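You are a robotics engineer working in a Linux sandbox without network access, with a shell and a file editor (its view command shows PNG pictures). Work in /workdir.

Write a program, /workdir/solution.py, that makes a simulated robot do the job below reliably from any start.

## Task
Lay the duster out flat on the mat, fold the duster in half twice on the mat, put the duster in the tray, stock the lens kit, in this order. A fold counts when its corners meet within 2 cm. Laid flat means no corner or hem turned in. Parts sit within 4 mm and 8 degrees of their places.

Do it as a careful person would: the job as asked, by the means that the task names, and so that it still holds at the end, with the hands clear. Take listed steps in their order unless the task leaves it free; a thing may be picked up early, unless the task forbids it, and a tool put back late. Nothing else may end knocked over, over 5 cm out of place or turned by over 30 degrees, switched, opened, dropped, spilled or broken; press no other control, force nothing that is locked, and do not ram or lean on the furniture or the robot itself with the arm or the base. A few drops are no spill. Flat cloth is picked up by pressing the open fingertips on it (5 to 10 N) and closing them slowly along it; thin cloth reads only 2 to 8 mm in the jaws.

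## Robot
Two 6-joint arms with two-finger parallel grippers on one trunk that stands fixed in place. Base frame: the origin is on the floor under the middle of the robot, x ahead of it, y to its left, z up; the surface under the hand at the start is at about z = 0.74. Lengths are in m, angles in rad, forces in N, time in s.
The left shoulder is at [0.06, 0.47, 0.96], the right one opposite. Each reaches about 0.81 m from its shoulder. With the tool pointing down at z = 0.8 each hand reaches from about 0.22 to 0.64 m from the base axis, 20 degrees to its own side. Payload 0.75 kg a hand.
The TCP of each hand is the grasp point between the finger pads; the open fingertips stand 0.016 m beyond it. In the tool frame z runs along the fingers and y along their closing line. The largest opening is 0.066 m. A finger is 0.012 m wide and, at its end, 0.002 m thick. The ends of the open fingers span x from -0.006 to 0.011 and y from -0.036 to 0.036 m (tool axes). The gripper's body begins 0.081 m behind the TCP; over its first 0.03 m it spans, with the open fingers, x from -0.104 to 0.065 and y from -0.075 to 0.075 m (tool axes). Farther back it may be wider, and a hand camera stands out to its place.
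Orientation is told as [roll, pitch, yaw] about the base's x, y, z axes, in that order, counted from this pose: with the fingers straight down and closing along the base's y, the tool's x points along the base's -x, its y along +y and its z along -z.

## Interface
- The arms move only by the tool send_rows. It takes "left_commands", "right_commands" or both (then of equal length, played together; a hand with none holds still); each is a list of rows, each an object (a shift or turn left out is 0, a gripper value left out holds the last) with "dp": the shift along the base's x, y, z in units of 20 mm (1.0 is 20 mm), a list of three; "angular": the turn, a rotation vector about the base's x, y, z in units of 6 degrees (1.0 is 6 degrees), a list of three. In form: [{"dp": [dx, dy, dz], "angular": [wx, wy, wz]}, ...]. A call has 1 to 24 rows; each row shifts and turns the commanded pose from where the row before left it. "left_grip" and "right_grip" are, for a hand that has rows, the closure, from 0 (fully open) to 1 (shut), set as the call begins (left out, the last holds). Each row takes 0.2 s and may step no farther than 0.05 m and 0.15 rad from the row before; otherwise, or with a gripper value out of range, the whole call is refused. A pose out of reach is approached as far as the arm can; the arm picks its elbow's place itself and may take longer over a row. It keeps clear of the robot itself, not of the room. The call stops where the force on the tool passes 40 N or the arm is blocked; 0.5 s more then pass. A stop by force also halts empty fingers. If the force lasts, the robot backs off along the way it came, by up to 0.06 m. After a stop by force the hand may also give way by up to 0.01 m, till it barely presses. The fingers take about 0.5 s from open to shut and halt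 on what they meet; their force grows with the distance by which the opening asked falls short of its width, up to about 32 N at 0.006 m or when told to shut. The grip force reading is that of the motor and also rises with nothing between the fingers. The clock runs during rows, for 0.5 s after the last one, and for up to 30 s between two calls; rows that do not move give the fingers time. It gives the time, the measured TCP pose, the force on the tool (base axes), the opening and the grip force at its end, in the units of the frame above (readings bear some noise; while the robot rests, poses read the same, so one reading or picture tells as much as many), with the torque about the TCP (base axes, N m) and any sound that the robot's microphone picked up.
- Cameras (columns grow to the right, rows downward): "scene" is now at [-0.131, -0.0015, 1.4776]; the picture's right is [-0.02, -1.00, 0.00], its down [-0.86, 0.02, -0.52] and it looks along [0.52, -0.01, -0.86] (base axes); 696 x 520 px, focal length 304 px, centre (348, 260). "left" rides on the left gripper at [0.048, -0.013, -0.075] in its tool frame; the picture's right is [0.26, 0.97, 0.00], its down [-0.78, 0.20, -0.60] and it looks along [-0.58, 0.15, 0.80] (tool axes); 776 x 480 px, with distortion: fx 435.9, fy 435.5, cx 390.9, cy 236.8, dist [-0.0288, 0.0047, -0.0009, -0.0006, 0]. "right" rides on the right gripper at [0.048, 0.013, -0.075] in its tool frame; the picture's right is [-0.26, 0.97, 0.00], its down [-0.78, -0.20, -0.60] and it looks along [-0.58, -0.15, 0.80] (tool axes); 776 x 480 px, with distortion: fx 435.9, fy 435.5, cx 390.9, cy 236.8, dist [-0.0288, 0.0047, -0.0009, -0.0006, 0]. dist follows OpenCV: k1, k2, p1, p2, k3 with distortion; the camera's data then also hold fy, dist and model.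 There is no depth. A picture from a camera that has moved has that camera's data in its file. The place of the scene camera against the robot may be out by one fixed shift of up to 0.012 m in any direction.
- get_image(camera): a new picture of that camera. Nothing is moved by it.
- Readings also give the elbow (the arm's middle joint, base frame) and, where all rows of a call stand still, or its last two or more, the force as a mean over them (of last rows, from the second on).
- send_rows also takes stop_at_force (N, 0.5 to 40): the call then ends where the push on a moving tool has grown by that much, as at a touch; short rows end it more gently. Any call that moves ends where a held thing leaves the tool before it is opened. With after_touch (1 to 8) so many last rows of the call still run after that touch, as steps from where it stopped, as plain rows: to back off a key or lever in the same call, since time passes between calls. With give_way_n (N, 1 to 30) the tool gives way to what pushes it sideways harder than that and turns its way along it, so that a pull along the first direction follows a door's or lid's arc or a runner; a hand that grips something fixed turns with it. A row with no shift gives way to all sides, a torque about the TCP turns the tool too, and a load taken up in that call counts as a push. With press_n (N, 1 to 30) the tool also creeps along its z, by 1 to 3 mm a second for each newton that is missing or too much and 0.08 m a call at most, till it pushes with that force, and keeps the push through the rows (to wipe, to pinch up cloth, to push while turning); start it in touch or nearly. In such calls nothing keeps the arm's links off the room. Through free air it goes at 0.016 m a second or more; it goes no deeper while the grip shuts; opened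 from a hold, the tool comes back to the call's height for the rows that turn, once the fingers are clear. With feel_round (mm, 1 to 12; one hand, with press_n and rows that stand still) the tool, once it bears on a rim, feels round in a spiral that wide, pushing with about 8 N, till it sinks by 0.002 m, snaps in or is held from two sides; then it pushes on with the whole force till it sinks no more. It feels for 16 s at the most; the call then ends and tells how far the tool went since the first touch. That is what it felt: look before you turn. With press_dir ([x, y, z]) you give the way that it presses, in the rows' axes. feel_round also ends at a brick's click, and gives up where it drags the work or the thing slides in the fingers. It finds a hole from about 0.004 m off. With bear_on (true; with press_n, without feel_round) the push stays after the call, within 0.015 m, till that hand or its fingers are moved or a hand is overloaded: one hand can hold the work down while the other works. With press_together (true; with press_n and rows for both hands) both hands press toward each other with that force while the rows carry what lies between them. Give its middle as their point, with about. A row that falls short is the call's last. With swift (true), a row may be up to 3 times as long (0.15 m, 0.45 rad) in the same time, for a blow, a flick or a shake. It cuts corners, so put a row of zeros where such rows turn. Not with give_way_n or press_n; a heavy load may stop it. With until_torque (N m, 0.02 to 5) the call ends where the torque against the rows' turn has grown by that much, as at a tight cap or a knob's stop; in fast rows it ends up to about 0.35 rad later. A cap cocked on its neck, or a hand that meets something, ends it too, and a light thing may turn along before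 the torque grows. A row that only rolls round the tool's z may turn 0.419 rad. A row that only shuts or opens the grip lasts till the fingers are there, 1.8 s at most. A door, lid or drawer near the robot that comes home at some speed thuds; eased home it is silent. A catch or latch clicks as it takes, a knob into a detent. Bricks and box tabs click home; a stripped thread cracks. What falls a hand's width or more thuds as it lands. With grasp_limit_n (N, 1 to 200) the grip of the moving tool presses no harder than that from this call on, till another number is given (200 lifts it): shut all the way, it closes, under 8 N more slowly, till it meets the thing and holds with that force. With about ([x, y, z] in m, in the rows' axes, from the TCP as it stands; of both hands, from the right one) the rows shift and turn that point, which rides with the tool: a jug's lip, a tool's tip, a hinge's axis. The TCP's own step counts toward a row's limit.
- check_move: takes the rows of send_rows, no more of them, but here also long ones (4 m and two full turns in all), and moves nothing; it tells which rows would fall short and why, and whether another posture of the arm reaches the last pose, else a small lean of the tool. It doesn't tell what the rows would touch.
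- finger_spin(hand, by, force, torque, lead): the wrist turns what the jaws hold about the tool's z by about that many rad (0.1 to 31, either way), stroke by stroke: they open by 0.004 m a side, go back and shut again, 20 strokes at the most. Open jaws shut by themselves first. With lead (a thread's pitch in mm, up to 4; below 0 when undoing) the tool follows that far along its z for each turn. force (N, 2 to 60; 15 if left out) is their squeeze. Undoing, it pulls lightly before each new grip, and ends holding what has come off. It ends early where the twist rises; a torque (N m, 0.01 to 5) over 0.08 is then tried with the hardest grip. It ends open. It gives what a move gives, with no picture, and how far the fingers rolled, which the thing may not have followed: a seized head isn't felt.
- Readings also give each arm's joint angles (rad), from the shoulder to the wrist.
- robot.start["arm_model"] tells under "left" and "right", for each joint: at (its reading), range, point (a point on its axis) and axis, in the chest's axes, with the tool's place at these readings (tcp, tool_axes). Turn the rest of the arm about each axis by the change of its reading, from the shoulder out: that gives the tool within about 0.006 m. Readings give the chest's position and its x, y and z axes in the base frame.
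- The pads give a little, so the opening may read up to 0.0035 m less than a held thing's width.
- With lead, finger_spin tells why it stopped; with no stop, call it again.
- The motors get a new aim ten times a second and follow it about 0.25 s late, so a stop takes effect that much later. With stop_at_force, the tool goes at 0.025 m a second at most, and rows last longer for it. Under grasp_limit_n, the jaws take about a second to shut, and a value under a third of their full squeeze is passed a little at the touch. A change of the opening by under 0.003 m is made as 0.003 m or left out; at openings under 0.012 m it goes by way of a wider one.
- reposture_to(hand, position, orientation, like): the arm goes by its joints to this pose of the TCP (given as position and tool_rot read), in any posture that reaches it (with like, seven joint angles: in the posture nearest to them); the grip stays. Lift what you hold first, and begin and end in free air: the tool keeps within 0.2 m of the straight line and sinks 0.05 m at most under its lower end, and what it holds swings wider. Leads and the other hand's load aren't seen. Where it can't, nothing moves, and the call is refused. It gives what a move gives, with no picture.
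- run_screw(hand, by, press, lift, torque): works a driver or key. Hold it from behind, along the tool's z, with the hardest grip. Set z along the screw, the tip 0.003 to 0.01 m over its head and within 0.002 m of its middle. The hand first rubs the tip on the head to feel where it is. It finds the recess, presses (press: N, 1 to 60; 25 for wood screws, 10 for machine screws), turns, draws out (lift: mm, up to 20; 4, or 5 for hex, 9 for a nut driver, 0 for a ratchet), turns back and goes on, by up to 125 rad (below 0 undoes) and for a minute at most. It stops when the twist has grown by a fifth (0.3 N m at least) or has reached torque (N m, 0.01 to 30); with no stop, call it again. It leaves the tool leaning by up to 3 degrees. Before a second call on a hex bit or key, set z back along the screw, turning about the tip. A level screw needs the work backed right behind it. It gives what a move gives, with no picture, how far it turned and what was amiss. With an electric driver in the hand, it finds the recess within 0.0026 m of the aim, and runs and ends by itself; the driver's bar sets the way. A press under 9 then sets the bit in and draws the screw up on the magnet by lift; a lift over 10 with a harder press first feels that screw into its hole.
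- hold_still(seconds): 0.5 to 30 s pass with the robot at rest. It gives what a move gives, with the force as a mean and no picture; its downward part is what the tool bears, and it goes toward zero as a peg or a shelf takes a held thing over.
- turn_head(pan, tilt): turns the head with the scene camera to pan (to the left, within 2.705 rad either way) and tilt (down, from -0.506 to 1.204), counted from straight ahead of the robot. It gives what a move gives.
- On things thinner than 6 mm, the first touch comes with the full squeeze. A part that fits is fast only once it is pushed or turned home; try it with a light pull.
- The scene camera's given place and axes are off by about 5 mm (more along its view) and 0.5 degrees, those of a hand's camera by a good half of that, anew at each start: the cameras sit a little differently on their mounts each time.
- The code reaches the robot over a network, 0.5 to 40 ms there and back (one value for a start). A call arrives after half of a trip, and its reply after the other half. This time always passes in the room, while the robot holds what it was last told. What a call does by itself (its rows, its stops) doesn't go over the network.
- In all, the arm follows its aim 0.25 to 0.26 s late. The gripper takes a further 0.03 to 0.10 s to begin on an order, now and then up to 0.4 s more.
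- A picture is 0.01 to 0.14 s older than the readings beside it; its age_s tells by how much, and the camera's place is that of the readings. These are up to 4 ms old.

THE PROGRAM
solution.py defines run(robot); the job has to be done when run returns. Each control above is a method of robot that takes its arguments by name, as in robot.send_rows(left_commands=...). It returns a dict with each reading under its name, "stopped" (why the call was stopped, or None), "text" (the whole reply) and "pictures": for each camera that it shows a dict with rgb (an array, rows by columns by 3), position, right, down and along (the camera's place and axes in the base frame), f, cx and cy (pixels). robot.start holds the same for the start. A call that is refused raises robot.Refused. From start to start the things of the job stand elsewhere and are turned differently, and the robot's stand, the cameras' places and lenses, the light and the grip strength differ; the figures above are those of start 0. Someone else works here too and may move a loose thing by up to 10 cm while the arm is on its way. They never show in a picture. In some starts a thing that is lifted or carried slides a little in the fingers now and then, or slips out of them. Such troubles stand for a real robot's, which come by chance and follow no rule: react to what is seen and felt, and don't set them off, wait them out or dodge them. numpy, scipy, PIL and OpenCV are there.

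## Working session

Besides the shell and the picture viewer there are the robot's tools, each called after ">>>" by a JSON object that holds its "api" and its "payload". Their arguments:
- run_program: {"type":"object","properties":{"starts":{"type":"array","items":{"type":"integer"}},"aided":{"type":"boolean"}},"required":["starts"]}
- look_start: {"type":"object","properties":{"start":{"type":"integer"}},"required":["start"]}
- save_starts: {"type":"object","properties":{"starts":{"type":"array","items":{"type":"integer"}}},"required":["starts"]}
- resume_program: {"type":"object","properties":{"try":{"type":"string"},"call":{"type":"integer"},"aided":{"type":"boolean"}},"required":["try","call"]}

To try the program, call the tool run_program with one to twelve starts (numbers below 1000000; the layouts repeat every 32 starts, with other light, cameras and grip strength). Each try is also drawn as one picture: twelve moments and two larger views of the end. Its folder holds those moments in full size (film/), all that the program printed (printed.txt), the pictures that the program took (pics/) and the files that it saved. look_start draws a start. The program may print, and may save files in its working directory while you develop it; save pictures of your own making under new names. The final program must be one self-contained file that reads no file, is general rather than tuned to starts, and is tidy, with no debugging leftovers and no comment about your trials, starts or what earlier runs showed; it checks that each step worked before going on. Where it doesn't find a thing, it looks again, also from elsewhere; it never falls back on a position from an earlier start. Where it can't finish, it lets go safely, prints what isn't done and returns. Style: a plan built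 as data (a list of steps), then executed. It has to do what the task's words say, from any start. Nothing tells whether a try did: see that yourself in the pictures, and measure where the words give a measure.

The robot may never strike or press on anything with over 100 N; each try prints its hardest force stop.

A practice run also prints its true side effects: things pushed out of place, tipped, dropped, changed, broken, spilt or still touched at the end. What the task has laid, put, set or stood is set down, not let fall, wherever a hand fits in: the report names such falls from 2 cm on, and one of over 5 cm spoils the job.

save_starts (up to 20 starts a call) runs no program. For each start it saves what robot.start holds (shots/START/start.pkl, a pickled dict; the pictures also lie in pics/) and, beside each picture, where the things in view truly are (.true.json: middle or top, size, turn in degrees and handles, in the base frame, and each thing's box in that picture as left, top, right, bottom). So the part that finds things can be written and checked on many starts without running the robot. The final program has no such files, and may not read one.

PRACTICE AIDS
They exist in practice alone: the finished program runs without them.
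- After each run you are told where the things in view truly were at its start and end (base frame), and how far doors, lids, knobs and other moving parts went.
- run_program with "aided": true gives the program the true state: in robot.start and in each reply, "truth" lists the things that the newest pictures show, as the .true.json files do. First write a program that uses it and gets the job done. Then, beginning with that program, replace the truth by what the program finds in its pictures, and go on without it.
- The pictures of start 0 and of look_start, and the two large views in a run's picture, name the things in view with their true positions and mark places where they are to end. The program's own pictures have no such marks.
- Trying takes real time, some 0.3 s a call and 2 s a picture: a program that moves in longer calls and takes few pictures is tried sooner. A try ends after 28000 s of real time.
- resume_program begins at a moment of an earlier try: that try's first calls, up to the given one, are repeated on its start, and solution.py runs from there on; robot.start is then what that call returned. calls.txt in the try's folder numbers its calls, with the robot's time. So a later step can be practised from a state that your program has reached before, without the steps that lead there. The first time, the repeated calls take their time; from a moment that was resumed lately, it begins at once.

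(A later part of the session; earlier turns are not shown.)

```bash
cd /workdir && cat src/30_arms.py src/40_pinch.py | grep -v "#D$"
```

```text
# ---------------------------------------------------------------- the robot

class Rig:
    """Moves the arms and takes pictures, correcting both by what calibrate found."""

    def __init__(self, robot):
        self.robot, self.state = robot, robot.start
        self.errors = {camera: np.zeros(9) for camera in ("scene", *HANDS)}
        self.random = np.random.default_rng(0)
        self.backdrop = None
        self.layered = False  # whether the duster may lie in layers that cling together
        self.trail = dict.fromkeys(HANDS, 1)  # 1 where held cloth leaves the jaws towards the heading yaw, else -1

    def reading(self, hand):
        axes = Rotation.from_euler("xyz", self.state[hand + "_tool_rot"]).as_matrix() @ FINGERS_DOWN
        return np.array(self.state[hand + "_position"]), axes

    def corrected(self, hand, p, axes, sign=1):
        twist = sign * posture(hand, p, axes)[1] @ self.errors[hand][:6]
        return p + twist[3:], turn(twist[:3]) @ axes

    def tool(self, hand):
        return self.corrected(hand, *self.reading(hand))

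    def tips(self, hand):
        p, axes = self.tool(hand)
        return p + FINGERTIP * axes[:, 2]

    def pose(self, hand):
        p, axes = self.tool(hand)
        lean = np.degrees(np.arccos(np.clip(-axes[2, 2], -1, 1))) * towards(heading(axes[:, 2]))
        yaw, ahead = heading((leaning(*lean).T @ axes)[:, 1]) - 90, bearing(hand, p)
        return np.r_[p, ahead + wrap(yaw - ahead), lean]

    def width(self, hand):
        return self.state[hand + "_width"]

    def force(self, hand):
        return np.array(self.state[hand + "_contact_force"])

    def shot(self, camera):
        """An uncorrected view, and a function that corrects it for given errors."""
        view = View.of(self.robot.get_image(camera=camera)["pictures"][camera])
        if camera == "scene":
            return view, lambda errors: view.moved(errors[:6], view.position)
        p, axes = self.reading(camera)
        twists = posture(camera, p, axes)[1]
        return view, lambda errors: view.moved(
            twists @ errors[:6] + np.r_[0, 0, 0, axes @ errors[6:]], p)

    def look(self, camera):
        return self.shot(camera)[1](self.errors[camera])

    def send(self, rows, grip=None, **options):
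        """Play rows of (shift, turn) for each hand; grip gives openings. True if all were played."""
        for hand, opening in (grip or {}).items():
            options[hand + "_grip"] = 1 - opening / FULL_OPENING
        for first in range(0, max(map(len, rows.values())), 24):
            commands = {hand + "_commands": [{"dp": list(shift / 0.02), "angular": list(np.degrees(spin) / 6)}
                                             for shift, spin in steps[first:first + 24]]
                        for hand, steps in rows.items()}
            self.state = self.robot.send_rows(**commands, **options)
            if self.state["stopped"] or "short by" in self.state["text"]:
                return False
        return True

    def shift(self, shifts, step=0.02, rows=1, **options):
        rows = max(rows, *(int(np.ceil(norm(shift) / step)) for shift in shifts.values()))
        return self.send({hand: [(np.asarray(shift, float) / rows, np.zeros(3))] * rows
                          for hand, shift in shifts.items()}, **options)

    def stay(self, hands, rows=1, **options):
        return self.shift({hand: np.zeros(3) for hand in hands}, rows=rows, **options)

    def rows_through(self, paths):
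        rows = {}
        for hand, poses in paths.items():
            stations = [self.reading(hand)] + [self.corrected(hand, pose[:3], tool_axes(*pose[3:]), -1) for pose in poses]
            rows[hand] = [(b[0] - a[0], turn_between(a[1], b[1])) for a, b in zip(stations, stations[1:])]
        split = {hand: [] for hand in rows}
        for together in zip(*rows.values()):
            parts = 1 + int(max(max(norm(shift) / 0.049, norm(spin) / 0.145) for shift, spin in together))
            for hand, (shift, spin) in zip(rows, together):
                split[hand] += [(shift / parts, spin / parts)] * parts
        return split

    def move(self, paths, step=0.04, exact=False, **options):
        """Take each hand through its poses (one, or as many as the other's), leaning it where reach needs that."""
        paths = {hand: np.vstack([self.pose(hand), path]) for hand, path in paths.items()}
        for hand, path in paths.items():
            ahead = np.full(len(path), path[1, 3]) if exact else bearing(hand, path.T)
            path[:, 3] = ahead + wrap(path[:, 3] - ahead)
        dense = {hand: [] for hand in paths}
        for leg in range(1, max(map(len, paths.values()))):
            count = 1 + int(max(max(norm(change[:3]) / step, norm(change[3:]) / 6)
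                                for change in (path[leg] - path[leg - 1] for path in paths.values())))
            for hand, path in paths.items():
                dense[hand] += [pose if exact else within_reach(hand, pose)
                                for pose in np.linspace(*path[leg - 1:leg + 1], count + 1)[1:]]
        for _ in range(5):
            if self.send(self.rows_through(dense), **options):
                return True
            done = np.argmin(sum(norm((np.array(poses) - self.pose(hand)) * POSE_SCALE, axis=1)
                                 for hand, poses in dense.items()))
            dense = {hand: poses[done + 2:] for hand, poses in dense.items()}
            if "left the tool" not in (self.state["stopped"] or "left the tool") or not any(dense.values()):
                break
        return False

    def settle(self, poses, within=0.0015, exact=False, **options):
        """Repeat a short move till the soft joints have really got there, or what lies below holds the hand up."""
        poses = {hand: np.array(pose if exact else within_reach(hand, pose)) for hand, pose in poses.items()}
        for attempt in range(4):
            for hand, pose in poses.items():
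                if attempt and self.force(hand)[2] > 12:
                    pose[2] = max(pose[2], self.pose(hand)[2])
            misses = [self.pose(hand) - pose for hand, pose in poses.items()]
            if all(norm(miss[:3]) < within and norm(miss[3:]) < 500 * within for miss in misses):
                break
            self.move(poses, step=0.02, exact=exact, **options)

    def miss(self, hand, pose):
        """The turn and the shift that would take a hand to a pose."""
        p, axes = self.tool(hand)
        return np.r_[turn_between(axes, tool_axes(*pose[3:])), pose[:3] - p]

    def swoop(self, fixes, drop, deeper=0.0, **options):
        """Back off with every joint and come straight down again, moved by a fix, so that the joints stick as before."""
        rows = {}
        for hand, fix in fixes.items():
            twists = posture(hand, *self.reading(hand))[1]
            rates = np.linalg.solve(twists, np.r_[0, 0, 0, UP])
            way = np.where(np.abs(rates) > 0.5, np.sign(rates), [-1, 1, 1, 1, 1, 1])
            up = np.r_[0, 0, 0, UP] * drop
            aside = twists @ (way * np.radians([1.2, 0.8, 0.8, 3, 3, 3]))
            aside[5] = 0.006
            steps = [up, aside] + [(fix - aside) / 2] * 2 + [-up / 3] * round(3 + 3 * deeper / drop)
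            rows[hand] = [(step[3:], step[:3]) for step in steps]
        return self.send(rows, **options)

    def rise(self, hands, z):
        self.shift({hand: UP * max(0.0, z - self.pose(hand)[2]) for hand in hands}, step=0.03)

    def park(self, hands=HANDS):
        away = [hand for hand in hands if norm(self.pose(hand)[:3] - PARKED[hand][:3]) > 0.04]
        if away:
            self.move({hand: [np.r_[self.pose(hand)[:2], max(self.pose(hand)[2], 0.93), self.pose(hand)[3:]],
                              PARKED[hand]] for hand in away})

    def calibrate(self, shots, mat):
        """Refine the errors of joints and cameras, and the mat's place, by views of the mat's border."""
        joints = np.r_[np.radians([0.5, 0.5, 0.5, 2, 2, 3]), [0.0005] * 3]
        spread = np.r_[np.radians([0.5] * 3), [0.01] * 6, joints, joints]
        cameras = ("scene", *HANDS)
        known = np.array([self.errors[camera] for camera in cameras])
        seen = [(cameras.index(camera), correct, mat_border(view.rgb)) for camera, view, correct in shots]

        def misfit(x):
            errors = known + (x[2:] * spread).reshape(3, 9)
            return np.concatenate([off_border(correct(errors[i]), pixels, mat + x[:2] / 100) * 0.2
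                                   for i, correct, pixels in seen if len(pixels) > 20] + [x[2:] * 0.5])

        x = least_squares(misfit, np.zeros(29), loss="soft_l1", f_scale=0.5).x
        self.errors = dict(zip(cameras, known + (x[2:] * spread).reshape(3, 9)))
        return mat + x[:2] / 100


SURVEY = [
    {"left": (-0.08, 0.17, 0.97, -55, 0, 0), "right": (-0.17, -0.24, 0.97, 50, 6, 8)},
    {"left": (0.02, 0.20, 0.88, -115, 0, 0), "right": (-0.13, -0.20, 0.88, 5, 20, 2)},
    {"left": (0.0, 0.07, 0.88, 15, 10, 3), "right": (-0.15, -0.22, 0.88, 95, 0, 15)},
]


def survey(rig):
    """Find the mat, and calibrate the arms and cameras on it. Returns its centre."""
    rig.move({hand: PARKED[hand] for hand in HANDS}, grip=dict.fromkeys(HANDS, FULL_OPENING))
    for pan, tilt in [(0.22, 0.9), (0.0, 1.0), (0.45, 0.9)]:
        rig.state = rig.robot.turn_head(pan=pan, tilt=tilt)
        shots = [("scene", *rig.shot("scene"))]
        table = shots[0][1].from_above([0.5, 0.2], 0.45, 0.002)
        places = table.places(pixels_of(mat_mask(table.rgb)))
        if len(places) and np.all(np.abs(np.ptp(places, axis=0) - 2 * MAT_HALF) < 0.06):
            break
    else:
        raise Failed("the mat was not found")
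    mat, rig.backdrop = (places.min(0) + places.max(0)) / 2, shots[0][1].rgb
    fingers = {hand: [] for hand in HANDS}
    for poses in SURVEY:
        rig.move({hand: np.add(pose, [*mat, 0, 0, 0, 0]) for hand, pose in poses.items()})
        rig.stay(HANDS)
        for hand in HANDS:
            shots.append((hand, *rig.shot(hand)))
            fingers[hand].append(shots[-1][1].in_frame(*rig.reading(hand)))
    for hand in HANDS:
        rig.errors[hand][6:] = camera_offset(fingers[hand])
    return rig.calibrate(shots, mat)


# ---------------------------------------------------------------- taking hold of cloth

PRESS = {"press_n": 7, "press_dir": [0, 0, -1]}
FIRM_PRESS = {**PRESS, "press_n": 14, "bear_on": True}
PINCH_OPENING = 0.05


def wrist_for(hand, point, pleat, leeway, least_tilt=0, margin=0.015):
    """(cost, yaw, tilt) of the best way to pinch up a pleat of that heading at a point, or None."""
    ahead = bearing(hand, point)
    options = []
    for off in range(-leeway, leeway + 1, 5 if leeway < 30 else 10):
        for yaw in (ahead + wrap(pleat + off - ahead), ahead + wrap(pleat + off + 180 - ahead)):
            if abs(yaw - ahead) > 115:
                continue
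            for tilt in range(least_tilt, 42, 3):
                if all(reachable(hand, tips_at(point + side * margin * towards(ahead), z, yaw, tilt))
                       for side, z in [(1, TABLE), (-1, TABLE), (0, TABLE + 0.06)]):
                    options.append((abs(off) + 0.3 * tilt + 0.1 * abs(yaw - ahead), yaw, tilt))
                    break
    return min(options, default=None)


def roll_of(rig, hand):
    return np.degrees(np.arcsin(rig.tool(hand)[1][2, 1]))


def lopsided(rig, hand):
    """Where the table bears on the open fingers: 1 at one fingertip, -1 at the other, 0 at both alike."""
    force = rig.force(hand)
    torque = rig.state[hand + "_wrist_torque"] - np.cross(lowest_edge(rig.tool(hand)[1]), force)
    return torque[:2] @ towards(rig.pose(hand)[3]) / (max(force[2], 8) * rig.width(hand) / 2)


def press_level(rig, hands):
    """Press the open fingertips on the table, and roll each hand till both of them bear."""
    rig.stay(hands, rows=5, **FIRM_PRESS)
    still, steps, before = np.zeros(3), dict.fromkeys(hands, np.radians(1.1)), dict.fromkeys(hands, 0)
    for _ in range(8):
        sides = {hand: lopsided(rig, hand) for hand in hands}
        uneven = [hand for hand in hands if abs(sides[hand]) > 0.45]
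        if not uneven:
            break
        rows = {}
        for hand in uneven:
            steps[hand] *= 0.6 if sides[hand] * before[hand] < 0 else 1
            before[hand] = np.clip(sides[hand], -1, 1)
            rows[hand] = [(still, at(towards(rig.pose(hand)[3]), 0) * steps[hand] * before[hand]), (still, still)]
        rig.send(rows, **FIRM_PRESS)


@dataclass
class Hold:
    """Where to pinch: at a tip of the cloth, in a pleat of that heading.

    With an offset the outer fingertip stands that far from the tip; without, the jaws close across the tip.
    """
    tip: Tip
    pleat: float
    offset: np.ndarray = None

    @classmethod
    def across(cls, tip):
        return cls(tip, heading(tip.outward))

    def wrist(self, hand):
        if self.offset is None:
            return wrist_for(hand, self.tip.point - 0.02 * self.tip.outward, self.pleat, 50)
        return wrist_for(hand, self.tip.point + self.offset - 0.01 * self.tip.outward, self.pleat, 20, 15)


def viewpoint(point, z, yaw, tilt, aside=0.0):
    """A pose from which the hand's camera sees a point between the open fingers."""
    pose = tips_at(point, z, yaw, tilt)
    pose[:3] = at(point, z) - tool_axes(*pose[3:]) @ [-0.028, aside, 0.095]
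    return pose


def height_of(views, point):
    """The height of the cloth's border, which the first view shows over a point of the table."""
    masks = [duster_mask(view.rgb) for view in views]
    pixel = views[0].project(at(point, TABLE))
    steps = np.linspace(-0.012, 0.012, 25)
    square = np.array([(x, y, 0) for x in steps for y in steps])

    def mismatch(z):
        points = views[0].on_plane(pixel, z) + square
        one, other = (sample(mask, view.project(points)) for mask, view in zip(masks, views))
        return np.mean(one != other) + 0.3 * (z - TABLE)

    return min(TABLE + np.arange(0, 0.05, 0.002), key=mismatch)


def pinch_spot(views, hold, yaw, opening):
    """Where to close the jaws, from two close views of the tip; None if it is not there."""
    def cloth_at(z, around, radius):
        chart = views[0].from_above(around, 0.08, 0.0005, z)
        mask = opened(duster_mask(chart.rgb), 5)
        places = chart.places(pixels_of(mask))
        return chart, mask, places[norm(places - around, axis=1) < radius]

    _, _, cloth = cloth_at(TABLE, hold.tip.point, 0.035 if hold.offset is not None else 0.05)
    if len(cloth) < 50:
        return None
    seen = cloth[np.argmax(cloth @ hold.tip.outward)]
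    z = height_of(views, seen)
    end = views[0].on_plane(views[0].project(at(seen, TABLE)), z)[:2]
    chart, mask, cloth = cloth_at(z, end, 0.025)
    across, steps = towards(yaw + 90), np.arange(-0.05, 0.0501, 0.001)
    if hold.offset is not None:
        spot = end + hold.offset - across * np.sign(across @ hold.tip.outward) * opening / 2
    else:
        inward = unit(cloth.mean(0) - end)
        for depth in np.arange(0.014, 0.029, 0.002):
            covered = steps[sample(mask, chart.pixels(end + depth * inward + steps[:, None] * across))]
            if len(covered) > 1000 * opening + 3:
                break
        if len(covered) == 0:
            return None
        slack = max(0, (np.ptp(covered) - opening) / 2 - 0.003)
        middle = (covered[0] + covered[-1]) / 2
        spot = end + depth * inward + across * (middle - np.clip(middle, -slack, slack))
    return spot


def holding(rig, hand):
    return 0.0002 < rig.width(hand) < 0.025 and rig.state[hand + "_grip_force"] > 1.5


def touch_down(rig, spots, wrists, opening, within, aim=None):
    """Press the fingertips on the spots, after rehearsing the way in the air; land again where they miss.

    within gives each hand's leeway along its heading and along its jaws.  After each landing, aim may tell a better spot.
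    """
    hover = 0.016
    poses = {hand: tips_at(spot, TABLE + hover, *wrists[hand]) for hand, spot in spots.items()}
    rig.move({hand: [pose + np.r_[height * UP, 0, 0, 0] for height in (0.03, 0.004)] for hand, pose in poses.items()},
             step=0.03, grip=dict.fromkeys(spots, opening))
    for _ in range(2):
        rig.swoop({hand: rig.miss(hand, pose) for hand, pose in poses.items()}, 0.015)
    fixes, drop, deeper = {hand: rig.miss(hand, pose) * 0.7 for hand, pose in poses.items()}, 0.015, hover
    for attempt in range(8):
        rig.swoop(fixes, drop, deeper)
        rig.stay(fixes, rows=4, **PRESS)
        if aim:
            poses = {hand: tips_at(aim(hand), TABLE + hover, *wrists[hand]) for hand in fixes}
        misses = {hand: rig.miss(hand, poses[hand]) * [1, 1, 1, 1, 1, 0] for hand in fixes}
        fixes = {hand: miss * (0.8 if attempt else 1) for hand, miss in misses.items() if np.any(
            np.abs(miss[3:5] @ towards(wrists[hand][0] + np.array([0, 90]))) > np.multiply(within[hand], 1 + 0.1 * attempt))}
        drop, deeper = 0.021, 0.0
        if not fixes:
            break


def shut_on(rig, hands):
    """Close the pressed fingertips along the cloth. Returns the hands that missed, lifted clear."""
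    for _ in range(2):
        if rig.stay(hands, grip=dict.fromkeys(hands, 0), grasp_limit_n=30, **PRESS) and all(
                rig.width(hand) < 0.01 for hand in hands):
            break
    rig.shift(dict.fromkeys(hands, 0.014 * UP), step=0.002, grip=dict.fromkeys(hands, 0), grasp_limit_n=200)
    missed = [hand for hand in hands if not holding(rig, hand)]
    if missed:
        rig.shift(dict.fromkeys(missed, 0.03 * UP))
    return missed


def close_on(rig, spots, wrists, opening, lift=0.055):
    """Press the fingertips on the spots, close them along the cloth and lift. Returns the hands that missed."""
    poses = {hand: tips_at(spot, TABLE + 0.009, *wrists[hand]) for hand, spot in spots.items()}
    rig.move({hand: [pose + np.r_[height * UP, 0, 0, 0] for height in (0.04, 0.012)] for hand, pose in poses.items()},
             step=0.02, grip=dict.fromkeys(spots, opening))
    rig.settle(poses, 0.002)
    press_level(rig, spots)
    for _ in range(3):
        if rig.stay(spots, grip=dict.fromkeys(spots, 0), grasp_limit_n=30, **PRESS) and all(
                rig.width(hand) < 0.006 for hand in spots):
            break
    rig.shift({hand: lift * UP for hand in spots}, grip=dict.fromkeys(spots, 0), grasp_limit_n=200)
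    return [hand for hand in spots if not holding(rig, hand)]


def pinch(rig, holds):
    """Pinch up the cloth at each given hand's hold. True if every hand has it."""
    wrists = {hand: hold.wrist(hand)[1:] for hand, hold in holds.items()}
    waiting, opening = list(holds), PINCH_OPENING
    for hand, hold in holds.items():
        rig.trail[hand] = -np.sign(hold.tip.outward @ towards(wrists[hand][0]))
    rig.rise(waiting, 0.86)
    for attempt in range(3):
        views = {hand: [] for hand in waiting}
        for aside in (0.03, 0.0):
            poses = {hand: viewpoint(holds[hand].tip.point, TABLE, *wrists[hand], aside * SIDE_OF[hand])
                     for hand in waiting}
            if aside and not attempt:
                poses = {hand: [np.r_[pose[:2], 0.88, pose[3:]], pose] for hand, pose in poses.items()}
            rig.move(poses, grip=dict.fromkeys(waiting, FULL_OPENING))
            for hand in waiting:
                views[hand].insert(0, rig.look(hand))
        spots = {hand: pinch_spot(views[hand], holds[hand], wrists[hand][0], opening) for hand in waiting}
        if any(spot is None for spot in spots.values()):
            return False
        waiting = close_on(rig, spots, wrists, opening)
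        if not waiting:
            return True
        opening = min(FULL_OPENING, opening + 0.008)
    return False


def let_go(rig, hands, opening=0.03):
    rig.stay(hands, grip=dict.fromkeys(hands, opening))
    rig.rise(hands, 0.86)


def set_down(rig, hands):
    rig.move({hand: rig.pose(hand) - np.r_[max(0, rig.tips(hand)[2] - TABLE - 0.02) * UP, 0, 0, 0] for hand in hands})
    let_go(rig, hands)


def span(rig):
    return norm(rig.tips("left") - rig.tips("right"))


def stretch(rig, most):
    """Part the hands till the cloth is taut, or to the given width."""
    apart = unit(rig.tips("left") - rig.tips("right"))
    for _ in range(4):
        before = span(rig)
        if before > most - 0.004 or not all(holding(rig, hand) for hand in HANDS):
            break
        way = apart * (most + 0.006 - before) / 2
        rig.shift({"left": way, "right": -way}, step=0.004, stop_at_force=5)
        if span(rig) < before + 0.004:
            break


def stroke_wrist(hand, start, end):
    farthest = max(start, end, key=lambda p: norm(p - SHOULDER[hand][:2]))
    return wrist_for(hand, farthest, bearing(hand, farthest), 0, 2, margin=0.002)


def share_in_reach(hand, start, shift):
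    """How much of a stroke along the table a hand can make."""
    return next((share for share in np.arange(1, 0, -0.025) if stroke_wrist(hand, start, start + share * shift)), 0)


def drag(rig, strokes, wrists=None, opening=0):
    """Press the fingertips of each hand on the cloth at a start and slide it along the table to an end."""
    wrists = wrists or {hand: stroke_wrist(hand, *stroke)[1:] for hand, stroke in strokes.items()}
    rig.move({hand: [tips_at(start, TABLE + height, *wrists[hand]) for height in (0.05, 0.018)]
              for hand, (start, _) in strokes.items()}, grip=dict.fromkeys(strokes, opening))
    rig.settle({hand: tips_at(start, TABLE + 0.01, *wrists[hand]) for hand, (start, _) in strokes.items()}, 0.004)
    rig.stay(strokes, rows=6, **PRESS)
    begun = {hand: rig.tips(hand)[:2] for hand in strokes}
    ordered = dict(begun)
    pieces = 1 + int(max(norm(end - start) for start, end in strokes.values()) / 0.03)
    for piece in range(1, pieces + 4):
        ways = {hand: begun[hand] + (end - start) * min(1, piece / pieces) - rig.tips(hand)[:2]
                for hand, (start, end) in strokes.items()}
        if piece > pieces and max(ways[hand] @ unit(end - start) for hand, (start, end) in strokes.items()) < 0.002:
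            break
        rig.shift({hand: at(way, 0) for hand, way in ways.items()}, step=0.007, **PRESS)
        ordered = {hand: ordered[hand] + ways[hand] for hand in strokes}
    still = np.zeros(3)
    rig.send({hand: [(at(rig.tips(hand)[:2] - ordered[hand], 0) / 3, still)] * 3 + [(0.016 * UP, still)] * 3
              for hand in strokes})
```

```bash
cd /workdir && cat src/75_kitsight.py src/80_kit.py
```

```text
# ---------------------------------------------------------------- seeing the lens kit

@dataclass
class Part:
    """A round part, made of bands (top, radius at the bottom, radius at the top, colour) from its foot up.

    hole is the place of its hole, to the left of the rack's middle; it is held at one of the heights grips,
    with the force squeeze.
    """
    name: str
    hole: float
    grips: tuple
    squeeze: float
    bands: list

    @property
    def radius(self):
        return self.bands[0][1]

    @property
    def height(self):
        return self.bands[-1][0]

    def slices(self, spacing):
        """Rows of (height, radius, slope, band), about that far apart."""
        rows, bottom = [], 0
        for band, (top, lower, upper, _) in enumerate(self.bands):
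            count = max(1, round((top - bottom) / spacing))
            rows += [(bottom + share * (top - bottom), lower + share * (upper - lower), (upper - lower) / (top - bottom), band)
                     for share in (np.arange(count) + 0.5) / count]
            bottom = top
        return np.array(rows)


WHITE, BLUE, BLACK, BROWN = (200, 190, 165), (38, 57, 76), (25, 26, 20), (95, 70, 45)
RED, TEAL = (135, 38, 28), (31, 63, 53)
KIT = [
    Part("lens spray bottle", 0.0797, (0.045, 0.054), 25,
         [(0.0283, 0.016, 0.016, None), (0.054, 0.0164, 0.0164, BLUE), (0.0622, 0.016, 0.016, WHITE),
          (0.0716, 0.016, 0.009, WHITE), (0.095, 0.009, 0.009, BLUE)]),
    Part("lens brush", 0.029, (0.047, 0.058), 25,
         [(0.0682, 0.008, 0.008, BLACK), (0.0785, 0.0066, 0.0066, None), (0.095, 0.0056, 0.008, BROWN),
          (0.1, 0.008, 0.0053, BROWN)]),
    Part("air blower", -0.026, (0.04,), 14,
         [(0.045, 0.021, 0.021, RED), (0.0645, 0.021, 0.008, RED), (0.099, 0.0045, 0.0023, BLACK)]),
    Part("swab tube", -0.0832, (0.045, 0.06), 22,
         [(0.0294, 0.012, 0.012, TEAL), (0.0514, 0.0123, 0.0123, TEAL), (0.0636, 0.012, 0.012, TEAL),
          (0.0782, 0.012, 0.012, WHITE), (0.08, 0.012, 0.0102, None)]),
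]
RACK_TOP, HOLE_FLOOR, HOLE_EDGE = 0.764, 0.744, 0.0023
RACK_HALF = np.array([0.032, 0.108])


def facing(view, feet, axes):
    """For parts with these feet and axes: the ways to the camera and sideways, and the camera's distance and height."""
    sight = view.position - feet
    height = np.sum(sight * axes, axis=-1, keepdims=True)
    front = sight - height * axes
    distance = norm(front, axis=-1, keepdims=True)
    return front / distance, np.cross(axes, front / distance), distance, height


def colour_match(view, part, feet):
    """How much more like the part's colours the picture is where it would stand than beside that."""
    colours = log_colours(view, 0.5)
    front, side, _, _ = facing(view, feet, UP)
    scores, weights = [], []
    rows = part.slices(0.008)
    for band, (_, _, _, colour) in enumerate(part.bands):
        if colour is None:
            continue
        gap = colours - np.log(np.array(colour, np.float32) + 12)
        shade = gap.mean(2)
        likeness = np.exp(-(shade / 0.7) ** 2 - np.sum((gap - shade[..., None]) ** 2, axis=2) / 0.25 ** 2)
        z, radius = rows[rows[:, 3] == band, :2].T[..., None]
        left, *inside, right = [
            np.nan_to_num(read_at(likeness, view, feet[:, None] + z * UP + ahead * radius * front[:, None]
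                                  + (across * radius + beyond) * side[:, None])).mean(1)
            for across, ahead, beyond in [(-1, 0, -0.005), (-0.55, 0.8, 0), (0, 1, 0), (0.55, 0.8, 0), (1, 0, 0.005)]]
        scores.append(np.mean(inside, axis=0) - (left + right) / 2)
        weights.append(len(z) * (0.4 if colour == WHITE else 1))
    return np.average(scores, axis=0, weights=weights)


def axes_of(values):
    axes = np.c_[values[:, 3:5], np.ones(len(values))]
    return axes / norm(axes, axis=1, keepdims=True)


def part_in(view, part, foot, axis, spread, squeeze=1.0):
    """The part's foot and axis as its edges show them in a close view, and how well they show."""
    colours = log_colours(view)
    z, radius, slope, _ = part.slices(0.003).T
    rims = [(0, part.radius)] + [(top, upper) for top, _, upper, _ in part.bands[:-1]]
    rim_z, rim_radius = np.repeat(rims, 9, axis=0).T
    rim_angle = np.tile(np.linspace(-1.1, 1.1, 9), len(rims))

    def score(values, blur):
        feet, axes = values[:, :3], axes_of(values)
        front, side, distance, height = facing(view, feet, axes)
        grazing = np.arccos(np.clip((radius + slope * (height - z)) / distance, -1, 1))
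        angles = np.c_[grazing, -grazing, np.tile(rim_angle, (len(values), 1))][..., None]
        outward = np.cos(angles) * front[:, None] + squeeze * np.sin(angles) * side[:, None]
        points = feet[:, None] + np.r_[z, z, rim_z][:, None] * axes[:, None] + np.r_[radius, radius, rim_radius][:, None] * outward
        across = blur * np.where(np.arange(len(points[0]))[:, None] < 2 * len(z), outward, axes[:, None])
        step = norm(read_at(colours, view, points + across) - read_at(colours, view, points - across), axis=-1)
        return np.nan_to_num(step / (step + 0.3), nan=0.25).mean(1)

    found, quality = fit(score, np.r_[foot, axis[:2] / axis[2]], spread, (max(0.0012, max(spread[:3]) / 2), 0.0003))
    return found[:3], axes_of(found[None])[0], quality


def placed(points, places):
    """Points of the rack's own frame, for each of its places (x, y, z, heading)."""
    x, y, z, angle = np.atleast_2d(places).T[..., None]
    c, s = towards(angle)
    return np.stack(np.broadcast_arrays(x + c * points[:, 0] - s * points[:, 1],
                                        y + s * points[:, 0] + c * points[:, 1], z), -1)


def rack_edges(inset):
    """Points of the rack's top that lie that far from the edges of its holes and its own."""
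    ring = towards(np.arange(0, 360, 12)).T
    along = np.linspace(-0.9, 0.9, 16)
    border = [(side, s) for side in (-1, 1) for s in along] + [(s, side) for side in (-1, 1) for s in along[1::3]]
    return np.vstack([ring * (part.radius + HOLE_EDGE + inset) + [0, part.hole] for part in KIT]
                     + [np.array(border) * (RACK_HALF - inset)])


def rack_match(view):
    """A function that scores places of the rack by how much lighter its top is than what borders on it."""
    light = log_colours(view, 0.6).mean(2)

    def score(places, blur):
        step = read_at(light, view, placed(rack_edges(blur), places)) - read_at(light, view, placed(rack_edges(-blur), places))
        return np.nan_to_num(step / (np.abs(step) + 0.15), nan=0.1).mean(1)

    return score


def rack_in(view, rack, spread):
    """The rack's place (x, y, z, heading) as a view shows it, and how well it shows."""
    return fit(rack_match(view), rack, spread, (max(0.001, max(spread[:3]) / 2), 0.0005))


def hole_of(part, rack):
    return placed(np.array([[0, part.hole]]), rack)[0, 0]


def find_rack(view, mat):
    """The rack's place anywhere to the right of the mat, or None."""
    places = grid_round([mat[0] + 0.08, mat[1] - 0.34, RACK_TOP, 0], [0.13, 0.13, 0, 15], [0.006, 0.006, 1, 5])
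    score = rack_match(view)
    guess = places[np.argmax(np.concatenate([score(some, 0.004) for some in np.array_split(places, 8)]))]
    rack, quality = rack_in(view, guess, np.array([0.004, 0.004, 0.0001, 2]))
    log("RACK", rack, quality, score(guess[None], 0.004))  #D
    return rack if score(guess[None], 0.004)[0] > 0.3 else None


def find_parts(views, rack, doubtful=()):
    """The likeliest foot of every part, on the table or in its hole; doubtful holds (part, foot) found wrong."""
    feet = grid_round([0.53, rack[1] - 0.13, TABLE], [0.29, 0.27, 0], [0.004, 0.003, 1])
    ahead, aside = ((feet[:, :2] - rack[:2]) @ np.c_[towards(rack[3]), towards(rack[3] + 90)]).T
    feet = feet[(ahead > RACK_HALF[0]) | (aside < -RACK_HALF[1]) | (ahead < -0.04)]
    found = {}
    for part in sorted(KIT, key=lambda part: -part.radius):
        places = np.vstack([grid_round(at(hole_of(part, rack), HOLE_FLOOR), [0.008, 0.006, 0], [0.004, 0.003, 1]), feet])
        taken = list(found.values()) + [foot for name, foot in doubtful if name == part.name]
        places = places[np.all([norm(places - foot, axis=1) > 0.028 for foot in taken + [np.zeros(3)]], axis=0)]
        scores = sum(np.maximum(colour_match(view, part, places), 0) for view in views)
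        found[part.name] = places[np.argmax(scores)]
        log("PART", part.name, found[part.name], scores.max(), TRUTH.get(part.name, {}).get("centre"))  #D
    return found


# ---------------------------------------------------------------- stocking the lens kit

OVER_PARTS, CARRYING = 0.89, 0.925
OUT_OF_SIGHT = (0.22, -0.52, 1.05, -10, 12, 0)
LOOKOUTS = [(0.25, -0.30, 0.98, 10, 12, 2), (0.42, -0.42, 0.96, 40, 10, 8), (0.40, -0.12, 0.96, -25, 10, -4)]
SEARCH = [np.zeros(2)] * 2 + [0.002 * towards(angle) for angle in (225, 135, 315, 45)]


def gripper_shape(opening):
    """Points on the fingers, the camera and the body, in the tool's frame."""
    fingers = [(x * (0.009 + 0.2 * back), side * (opening / 2 + y * (0.003 + 0.38 * back)), FINGERTIP - back)
               for back in np.linspace(0, 0.097, 12) for side in (-1, 1) for x in (-1, 0, 1) for y in (0, 0.5, 1)]
    camera = [(0.068, y, -0.062) for y in np.linspace(-0.04, 0.04, 7)]
    body = [(x, y, -0.081) for x in np.linspace(-0.104, 0.065, 12) for y in np.linspace(-0.075, 0.075, 11)]
    return np.array(fingers + camera + body)


def clearance(pose, shape, others):
    """The least gap between the gripper and the standing parts, given as (part, foot)."""
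    points = pose[:3] + shape @ tool_axes(*pose[3:]).T
    return min([np.maximum(norm(points[:, :2] - foot[:2], axis=1) - part.radius, points[:, 2] - foot[2] - part.height).min()
                for part, foot in others], default=np.inf)


def upright_grip(point, yaw, tilt):
    return np.r_[point, yaw, tilt * towards(yaw)]


def plan_grip(part, foot, hole, others):
    """The poses in which to take a part and to set it into its hole, with the same tilt."""
    def best_pose(point, tilt, opening):
        options, shape = [], gripper_shape(opening)
        for off in range(-70, 71, 10):
            pose = upright_grip(point, bearing("right", point) + off, tilt)
            if all(reachable("right", pose + np.r_[lift * UP, 0, 0, 0]) for lift in (0, 0.11)):
                options.append((0.15 * abs(off) + 3000 * max(0, 0.014 - clearance(pose, shape, others)), pose))
        return min(options, key=lambda option: option[0], default=(np.inf, None))

    options = []
    for tilt in range(10, 51, 4):
        for grip in part.grips:
            one, take = best_pose(foot + grip * UP, tilt, opening_for(part))
            other, put = best_pose(at(hole, HOLE_FLOOR + grip), tilt, 2 * part.radius + 0.012)
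            options.append((one + other + 0.4 * abs(tilt - 22) + 100 * grip, take, put))
    cost, take, put = min(options, key=lambda option: option[0])
    log("GRIP", part.name, cost, take, put, take is not None and (clearance(take, gripper_shape(opening_for(part)), others), clearance(put, gripper_shape(2 * part.radius + 0.012), others)))  #D
    if cost == np.inf:
        raise Failed(f"the {part.name} is out of reach")
    return take, put


def opening_for(part):
    return min(FULL_OPENING, 2 * part.radius + 0.026)


def raised(pose, z):
    return np.r_[pose[:2], z, pose[3:]]


def hop(rig, pose, over=OVER_PARTS, **options):
    """Take the right hand straight up, over the standing parts and straight down to a pose."""
    here = rig.pose("right")
    rig.move({"right": [raised(here, max(here[2], over)), raised(pose, max(pose[2], over)), pose]}, **options)


def look_at(rig, point, wrist, standing, opening):
    """A view of a point below the fingertips, from as near as the standing parts allow."""
    for distance in np.arange(0.145, 0.4, 0.015):
        pose = np.r_[point - tool_axes(*wrist) @ ([0.048, 0.013, -0.075] + distance * np.array([-0.3, -0.07, 0.95])), wrist]
        if clearance(pose, gripper_shape(opening), standing) > 0.02:
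            break
    hop(rig, pose, grip={"right": opening})
    rig.stay(RIGHT)
    return rig.look("right")


def take_stock(rig, mat, doubtful, again):
    """The rack's place and the parts' feet; again adds views from the hand to that of the head."""
    views = []
    for pose in LOOKOUTS[:3 * again]:
        hop(rig, np.array(pose), grip={"right": FULL_OPENING})
        views.append(rig.look("right"))
    hop(rig, np.array(OUT_OF_SIGHT), CARRYING)
    views.insert(0, rig.look("scene"))
    save("s", views[0].rgb[150:400, 380:660], scale=2)  #D
    for view in views:
        rack = find_rack(view, mat)
        if rack is not None:
            return rack, find_parts(views, rack, doubtful)
    return None, {}


def held_part(rig, part, grip):
    """A view, and in it the foot and axis of the held part, which were last at grip in the tool's frame."""
    view, (p, axes) = rig.look("right"), rig.tool("right")
    squeeze = min(1, (rig.width("right") + 0.0013) / (2 * part.radius))
    foot, axis, quality = part_in(view, part, p + axes @ grip[0], axes @ grip[1], IN_HAND, squeeze)
    if quality < 0.47:
        foot, axis, quality = max((part_in(view, part, p + axes @ grip[0] + drop * UP, axes @ grip[1], 2.5 * IN_HAND, squeeze)
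                                   for drop in (-0.014, -0.007, 0, 0.007)), key=lambda found: found[2])
    kp(view, part, foot, axis, f"held q{quality:.2f}")  #D
    return view, foot, axis


IN_HAND = np.array([0.002, 0.002, 0.002, 0.025, 0.025])
ON_TABLE = np.array([0.005, 0.005, 0.003, 0.008, 0.008])


def has_part(rig, part):
    return -0.011 < rig.width("right") - 2 * part.radius < 0.003 and rig.state["right_grip_force"] > 2


def take_part(rig, part, foot, pose):
    """Grip a standing part and lift it. Returns its foot and axis in the tool's frame, or None."""
    grip = pose[:3] - foot
    hop(rig, pose + np.r_[0.003 * UP, 0, 0, 0], step=0.025, grip={"right": opening_for(part)})
    for _ in range(3):
        view = rig.look("right")
        foot, axis, quality = part_in(view, part, foot, UP, ON_TABLE)
        kp(view, part, foot, axis, f"at q{quality:.2f} {((foot + grip - rig.pose('right')[:3]) * 1000).round()}")  #D
        if quality < 0.33:
            return None
        if norm(foot + grip - rig.pose("right")[:3]) < 0.004:
            break
        rig.settle({"right": np.r_[foot + grip, pose[3:]]}, 0.0025)
    rig.stay(RIGHT, grip={"right": 0}, grasp_limit_n=part.squeeze)
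    if not has_part(rig, part):
        rig.stay(RIGHT, grip={"right": opening_for(part)})
        return None
    p, axes = rig.tool("right")
    return (foot - p) @ axes * [1, 0, 1], axis @ axes * [1, 0, 1]


def sight_hole(rig, part, grip, rack):
    """The held part's grip and the rack's place, brought up to date by the hand's camera as far as it shows them."""
    view, foot, axis = held_part(rig, part, grip)
    p, axes = rig.tool("right")
    places = grid_round(rack, [0.015, 0.015, 0, 3], [0.0025, 0.0025, 1, 1.5])
    near, wide = (rack_in(view, guess, np.array([0.002, 0.002, 0.0012, 0.8]))
                  for guess in (rack, places[np.argmax(rack_match(view)(places, 0.002))]))
    seen, quality = wide if wide[1] > near[1] + 0.015 else near
    log("SEAT", part.name, (hole_of(part, seen) - foot) * 1000, np.degrees(axis[:2]), near[1], wide[1], true_gap(part))  #D
    return ((foot - p) @ axes, axis @ axes), seen if quality > 0.125 else rack


def seat_part(rig, part, grip, rack, wrist):
    """Carry the held part to its hole and push it home, steering by the hand's camera. Returns its grip and if it is in."""
    hover = 0.011
    pose = np.r_[hole_of(part, rack) + 0.018 * UP - tool_axes(*wrist) @ grip[0], wrist]
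    hop(rig, pose, CARRYING, step=0.03)
    aims = [-0.0008 * towards(bearing("right", pose)) + offset for offset in SEARCH]
    steered, lowered = 0, 0
    while aims and has_part(rig, part):
        grip, rack = sight_hole(rig, part, grip, rack)
        p, axes = rig.tool("right")
        gap = hole_of(part, rack) - p - axes @ grip[0]
        fix = gap + at(aims[0], hover)
        upright = np.cross(axes @ grip[1], UP)
        if gap[2] > 0.015:
            return grip, True
        if gap[2] > 0.002 and norm(gap[:2]) < 0.005 and lowered < 4:
            rig.shift({"right": (gap[2] - 0.02) * UP}, step=0.005)
            rig.stay(RIGHT, rows=4, **PRESS)
            lowered += 1
        elif gap[2] > -0.0015 and (lowered or norm(fix[:2]) > 0.002) or lowered > 2:
            rig.shift({"right": (gap[2] + 0.027) * UP}, step=0.015)
            aims, steered, lowered = (aims[1:], 0, 0) if lowered or steered > 6 else (aims, steered + 1, 0)
        elif not lowered and steered < 7 and gap[2] <= -0.0015 and (
                norm(fix[:2]) > 0.0009 + 0.0002 * steered or fix[2] < -0.007 or norm(upright) > 0.045):
            upright *= norm(upright) > 0.035
            rig.swoop({"right": np.r_[upright, fix * [1, 1, 0.7] - np.cross(upright, axes @ grip[0])]}, 0.012)
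            steered += 1
        else:
            rig.shift({"right": (gap[2] - 0.009) * UP}, step=0.005)
            lowered += 1
    return grip, False


def let_go_of(rig, part):
    rig.stay(RIGHT, grip={"right": 2 * part.radius + 0.012})
    rig.move({"right": raised(rig.pose("right"), OVER_PARTS)}, step=0.02)


def stand_on_table(rig, part, grip, foot, wrist):
    axes = tool_axes(*wrist)
    upright = np.cross(axes @ grip[1], UP)
    hop(rig, np.r_[foot + 0.012 * UP - turn(upright) @ axes @ grip[0], wrist], CARRYING, step=0.02)
    rig.send({"right": [(np.zeros(3), upright / 3)] * 3})
    rig.stay(RIGHT, rows=8, **PRESS)
    let_go_of(rig, part)


def rack_from_near(rig, part, rack, wrist, standing):
    """The rack's place as seen from above a part's hole, or None."""
    view = look_at(rig, hole_of(part, rack), wrist, standing, 2 * part.radius + 0.012)
    places = grid_round(rack, [0.024, 0.024, 0, 4], [0.003, 0.003, 1, 2])
    rack, quality = rack_in(view, places[np.argmax(rack_match(view)(places, 0.003))], np.array([0.002, 0.002, 0.003, 1]))
    kr(view, rack, f"rack q{quality:.2f}")  #D
    return rack if quality > 0.2 else None


def part_from_near(rig, part, foot, wrist, standing):
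    """The foot of a part as seen from above where it was taken to stand, or None."""
    view = look_at(rig, foot + 0.03 * UP, wrist, standing, FULL_OPENING)
    places = grid_round(foot, [0.04, 0.04, 0], [0.003, 0.003, 1])
    match = colour_match(view, part, places)
    seen, axis, quality = part_in(view, part, places[np.argmax(match)], UP, ON_TABLE)
    kp(view, part, seen, axis, f"see q{quality:.2f} m{match.max():.2f} {((seen - foot) * 1000).round()}")  #D
    return seen if quality > 0.3 else None


def in_its_hole(part, foot, rack):
    return norm(foot - at(hole_of(part, rack), HOLE_FLOOR)) < 0.012


def stock(rig, mat, part):
    """Take a part from the table and stand it in its hole in the rack."""
    doubtful = []
    for attempt in range(6):
        rack, feet = take_stock(rig, mat, doubtful, attempt > 2)
        if rack is None:
            continue
        foot = feet[part.name]
        if in_its_hole(part, foot, rack):
            return
        standing = [(other, feet[other.name]) for other in KIT]
        take, put = plan_grip(part, foot, hole_of(part, rack), [other for other in standing if other[0] is not part])
        near_rack = rack_from_near(rig, part, rack, put[3:], standing)
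        if near_rack is None:
            continue
        near_foot = part_from_near(rig, part, foot, take[3:], standing)
        if near_foot is None:
            doubtful = doubtful[-1:] + [(part.name, foot)]
            continue
        grip = take_part(rig, part, near_foot, take + np.r_[near_foot - foot, 0, 0, 0])
        moved = 0
        for _ in range(3 * (grip is not None)):
            grip, seated = seat_part(rig, part, grip, near_rack + moved, put[3:])
            if seated:
                return let_go_of(rig, part)
            if not has_part(rig, part):
                break
            now = take_stock(rig, mat, [], False)[0]
            moved = 0 if now is None else now - rack
        if grip is not None and has_part(rig, part):
            stand_on_table(rig, part, grip, near_foot, take[3:])
    raise Failed(f"the {part.name} is not in its hole")


def are_stocked(rig, mat, parts):
    rack, feet = take_stock(rig, mat, [], False)
    return rack is not None and all(in_its_hole(part, feet[part.name], rack) for part in parts)
```

```bash
cd /workdir && grep -n -B6 -A3 -i "force" runs/126_start70/log.txt | cut -c1-230 | head -50; grep -n "WRIST\|SLACK" runs/126_start{72,94,70,74}/log.txt | cut -c1-200; grep -c . runs/126_start70/calls.txt; ls runs/126_start70/pics | wc -l
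```

```text
246-  pic p_042 z0 (1, 14) rt 781
247-  pic p_043 z0 (2, 8) rt 781
248-  > 204 268.0 l [0.314, 0.293, 0.778] [-90, 0, -14] F[-1.5, 1.4, 1.1] w0.05/0.0 r [0.312, 0.029, 0.776] [89, 0, 15] F[-1.1, -2.6, 0.0] w0.05/0.1  
249-  > 205 268.7 l [0.314, 0.287, 0.768] [-90, 0, -15] F[-1.2, 1.2, 1.7] w0.05/0.1 r [0.31, 0.031, 0.767] [90, 0, 15] F[-2.3, -3.1, 0.2] w0.05/0.1  
250-  > 206 269.4 l [0.314, 0.285, 0.768] [-91, 0, -16] F[1.2, -0.6, 1.2] w0.05/0.0 r [0.311, 0.033, 0.767] [89, 0, 15] F[-1.5, -1.3, 1.3] w0.05/0.0  
251-  > 207 270.1 l [0.312, 0.287, 0.767] [-91, 0, -15] F[0.4, -0.3, 0.7] w0.05/0.0 r [0.31, 0.032, 0.767] [90, 0, 15] F[-0.1, -1.3, 0.2] w0.05/0.0  
252:  > 208 271.6 l [0.311, 0.288, 0.761] [-91, 0, -16] F[-1.3, 1.2, 6.7] w0.0503/1.9 r [0.31, 0.032, 0.761] [90, 0, 15] F[-1.3, -0.4, 1.7] w0.05/0.1 stopped in row 5 (left hand): the force on the tool passed its limit at 42 N (th
253-level [['l', -0.2, -0.13, 6.7, [311.0, 283.8, 745.5]], ['r', -0.24, 0.14, 1.7, [310.5, 36.3, 745.6]]]
254-  > 209 277.1 l [0.314, 0.286, 0.761] [-91, 0, -16] F[-1.0, -1.8, 5.5] w0.0022/10.8 r [0.312, 0.035, 0.761] [90, 1, 16] F[-2.6, -6.1, 10.1] w0.0/25.2  
255-  > 210 278.2 l [0.309, 0.291, 0.807] [-90, -1, -15] F[0.0, 0.7, -1.6] w0.002/10.0 r [0.309, 0.028, 0.791] [90, 0, 14] F[0.3, 0.1, -2.1] w0.0/25.5  
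--
270-  > 221 292.4 r [0.303, 0.039, 0.761] [90, 0, 16] F[-1.5, -0.7, 6.9] w0.003/4.8  
271-  > 222 293.5 r [0.3, 0.031, 0.793] [90, -1, 14] F[1.6, 1.8, -2.4] w0.0027/4.6  
272-PINCH right 0.058 [89.533, 15] 0.0027 [2, 25]
273-ROUND 293.5 222 ['left', 'right'] 1
274-  > 223 296.8 l [0.416, 0.302, 1.181] [-87, 31, -14] F[-1.4, 0.2, -1.8] w0.002/10.0 r [0.421, 0.059, 1.179] [87, 33, 48] F[2.3, 3.1, 0.8] w0.0027/4.2  
275-  > 224 298.2 l [0.417, 0.305, 1.181] [-87, 32, -14] F[1.8, -1.0, -0.3] w0.002/9.9 r [0.414, 0.047, 1.185] [87, 34, 49] F[3.4, 4.3, 1.7] w0.0027/4.6  
276:  > 225 300.0 l [0.414, 0.313, 1.185] [-88, 32, -15] F[0.1, -0.6, -1.4] w0.002/10.4 r [0.405, 0.035, 1.184] [88, 33, 50] F[-1.5, -2.4, -1.8] w0.0027/3.7 stopped in row 5 (left hand): the force on the tool changed by as much as
277-stretch 0.2432 0.2628
278:  > 226 301.3 l [0.413, 0.312, 1.185] [-87, 32, -14] F[-1.3, -0.5, -2.1] w0.002/10.2 r [0.404, 0.035, 1.182] [88, 32, 49] F[-1.8, -2.5, -2.1] w0.0027/4.4 stopped in row 3 (right hand): the force on the tool changed by as much 
279-stretch 0.2628 0.2622
280-  pic s_045 D=0.262 A=0.083 [(1, 35), (2, 26)] rt 879
281-HANG [0.417, 0.178, 1.173] [[0.002, 0.159, -0.256], [-0.011, 0.136, -0.032], [-0.012, -0.156, -0.006], [-0.018, -0.146, -0.255]] 0.2622 [[0.002, 10.2], [0.0027, 4.4]]
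runs/126_start72/log.txt:280:WRIST [0.499, 0.052] 89.3345 [25.2423, 79.3345, 41] 0.01
runs/126_start72/log.txt:298:SLACK 0.012 0.2903 {'left': [0.502, 0.351], 'right': [0.506, 0.061]}
runs/126_start94/log.txt:251:WRIST [0.43, 0.095] 87.053 [14.4285, 87.053, 38] 0.01
runs/126_start94/log.txt:269:SLACK 0.012 0.2936 {'left': [0.447, 0.393], 'right': [0.435, 0.1]}
runs/126_start70/log.txt:328:WRIST [0.432, 0.016] 89.5856 [7.9038, 89.5856, 14] 0.01
runs/126_start70/log.txt:346:SLACK 0.0 0.3134 {'left': [0.432, 0.315], 'right': [0.435, 0.002]}
runs/126_start74/log.txt:340:WRIST [0.437, 0.012] 91.633 [8.1665, 91.633, 14] 0.01
runs/126_start74/log.txt:358:SLACK 0.0 0.3163 {'left': [0.431, 0.316], 'right': [0.44, -0.0]}
419
218
```

```bash
cd /workdir && python3 dev/g.py 126 72,94,70,64,68 "v:before,q:" 260 - 1
```

```text
(1560, 1300)
```

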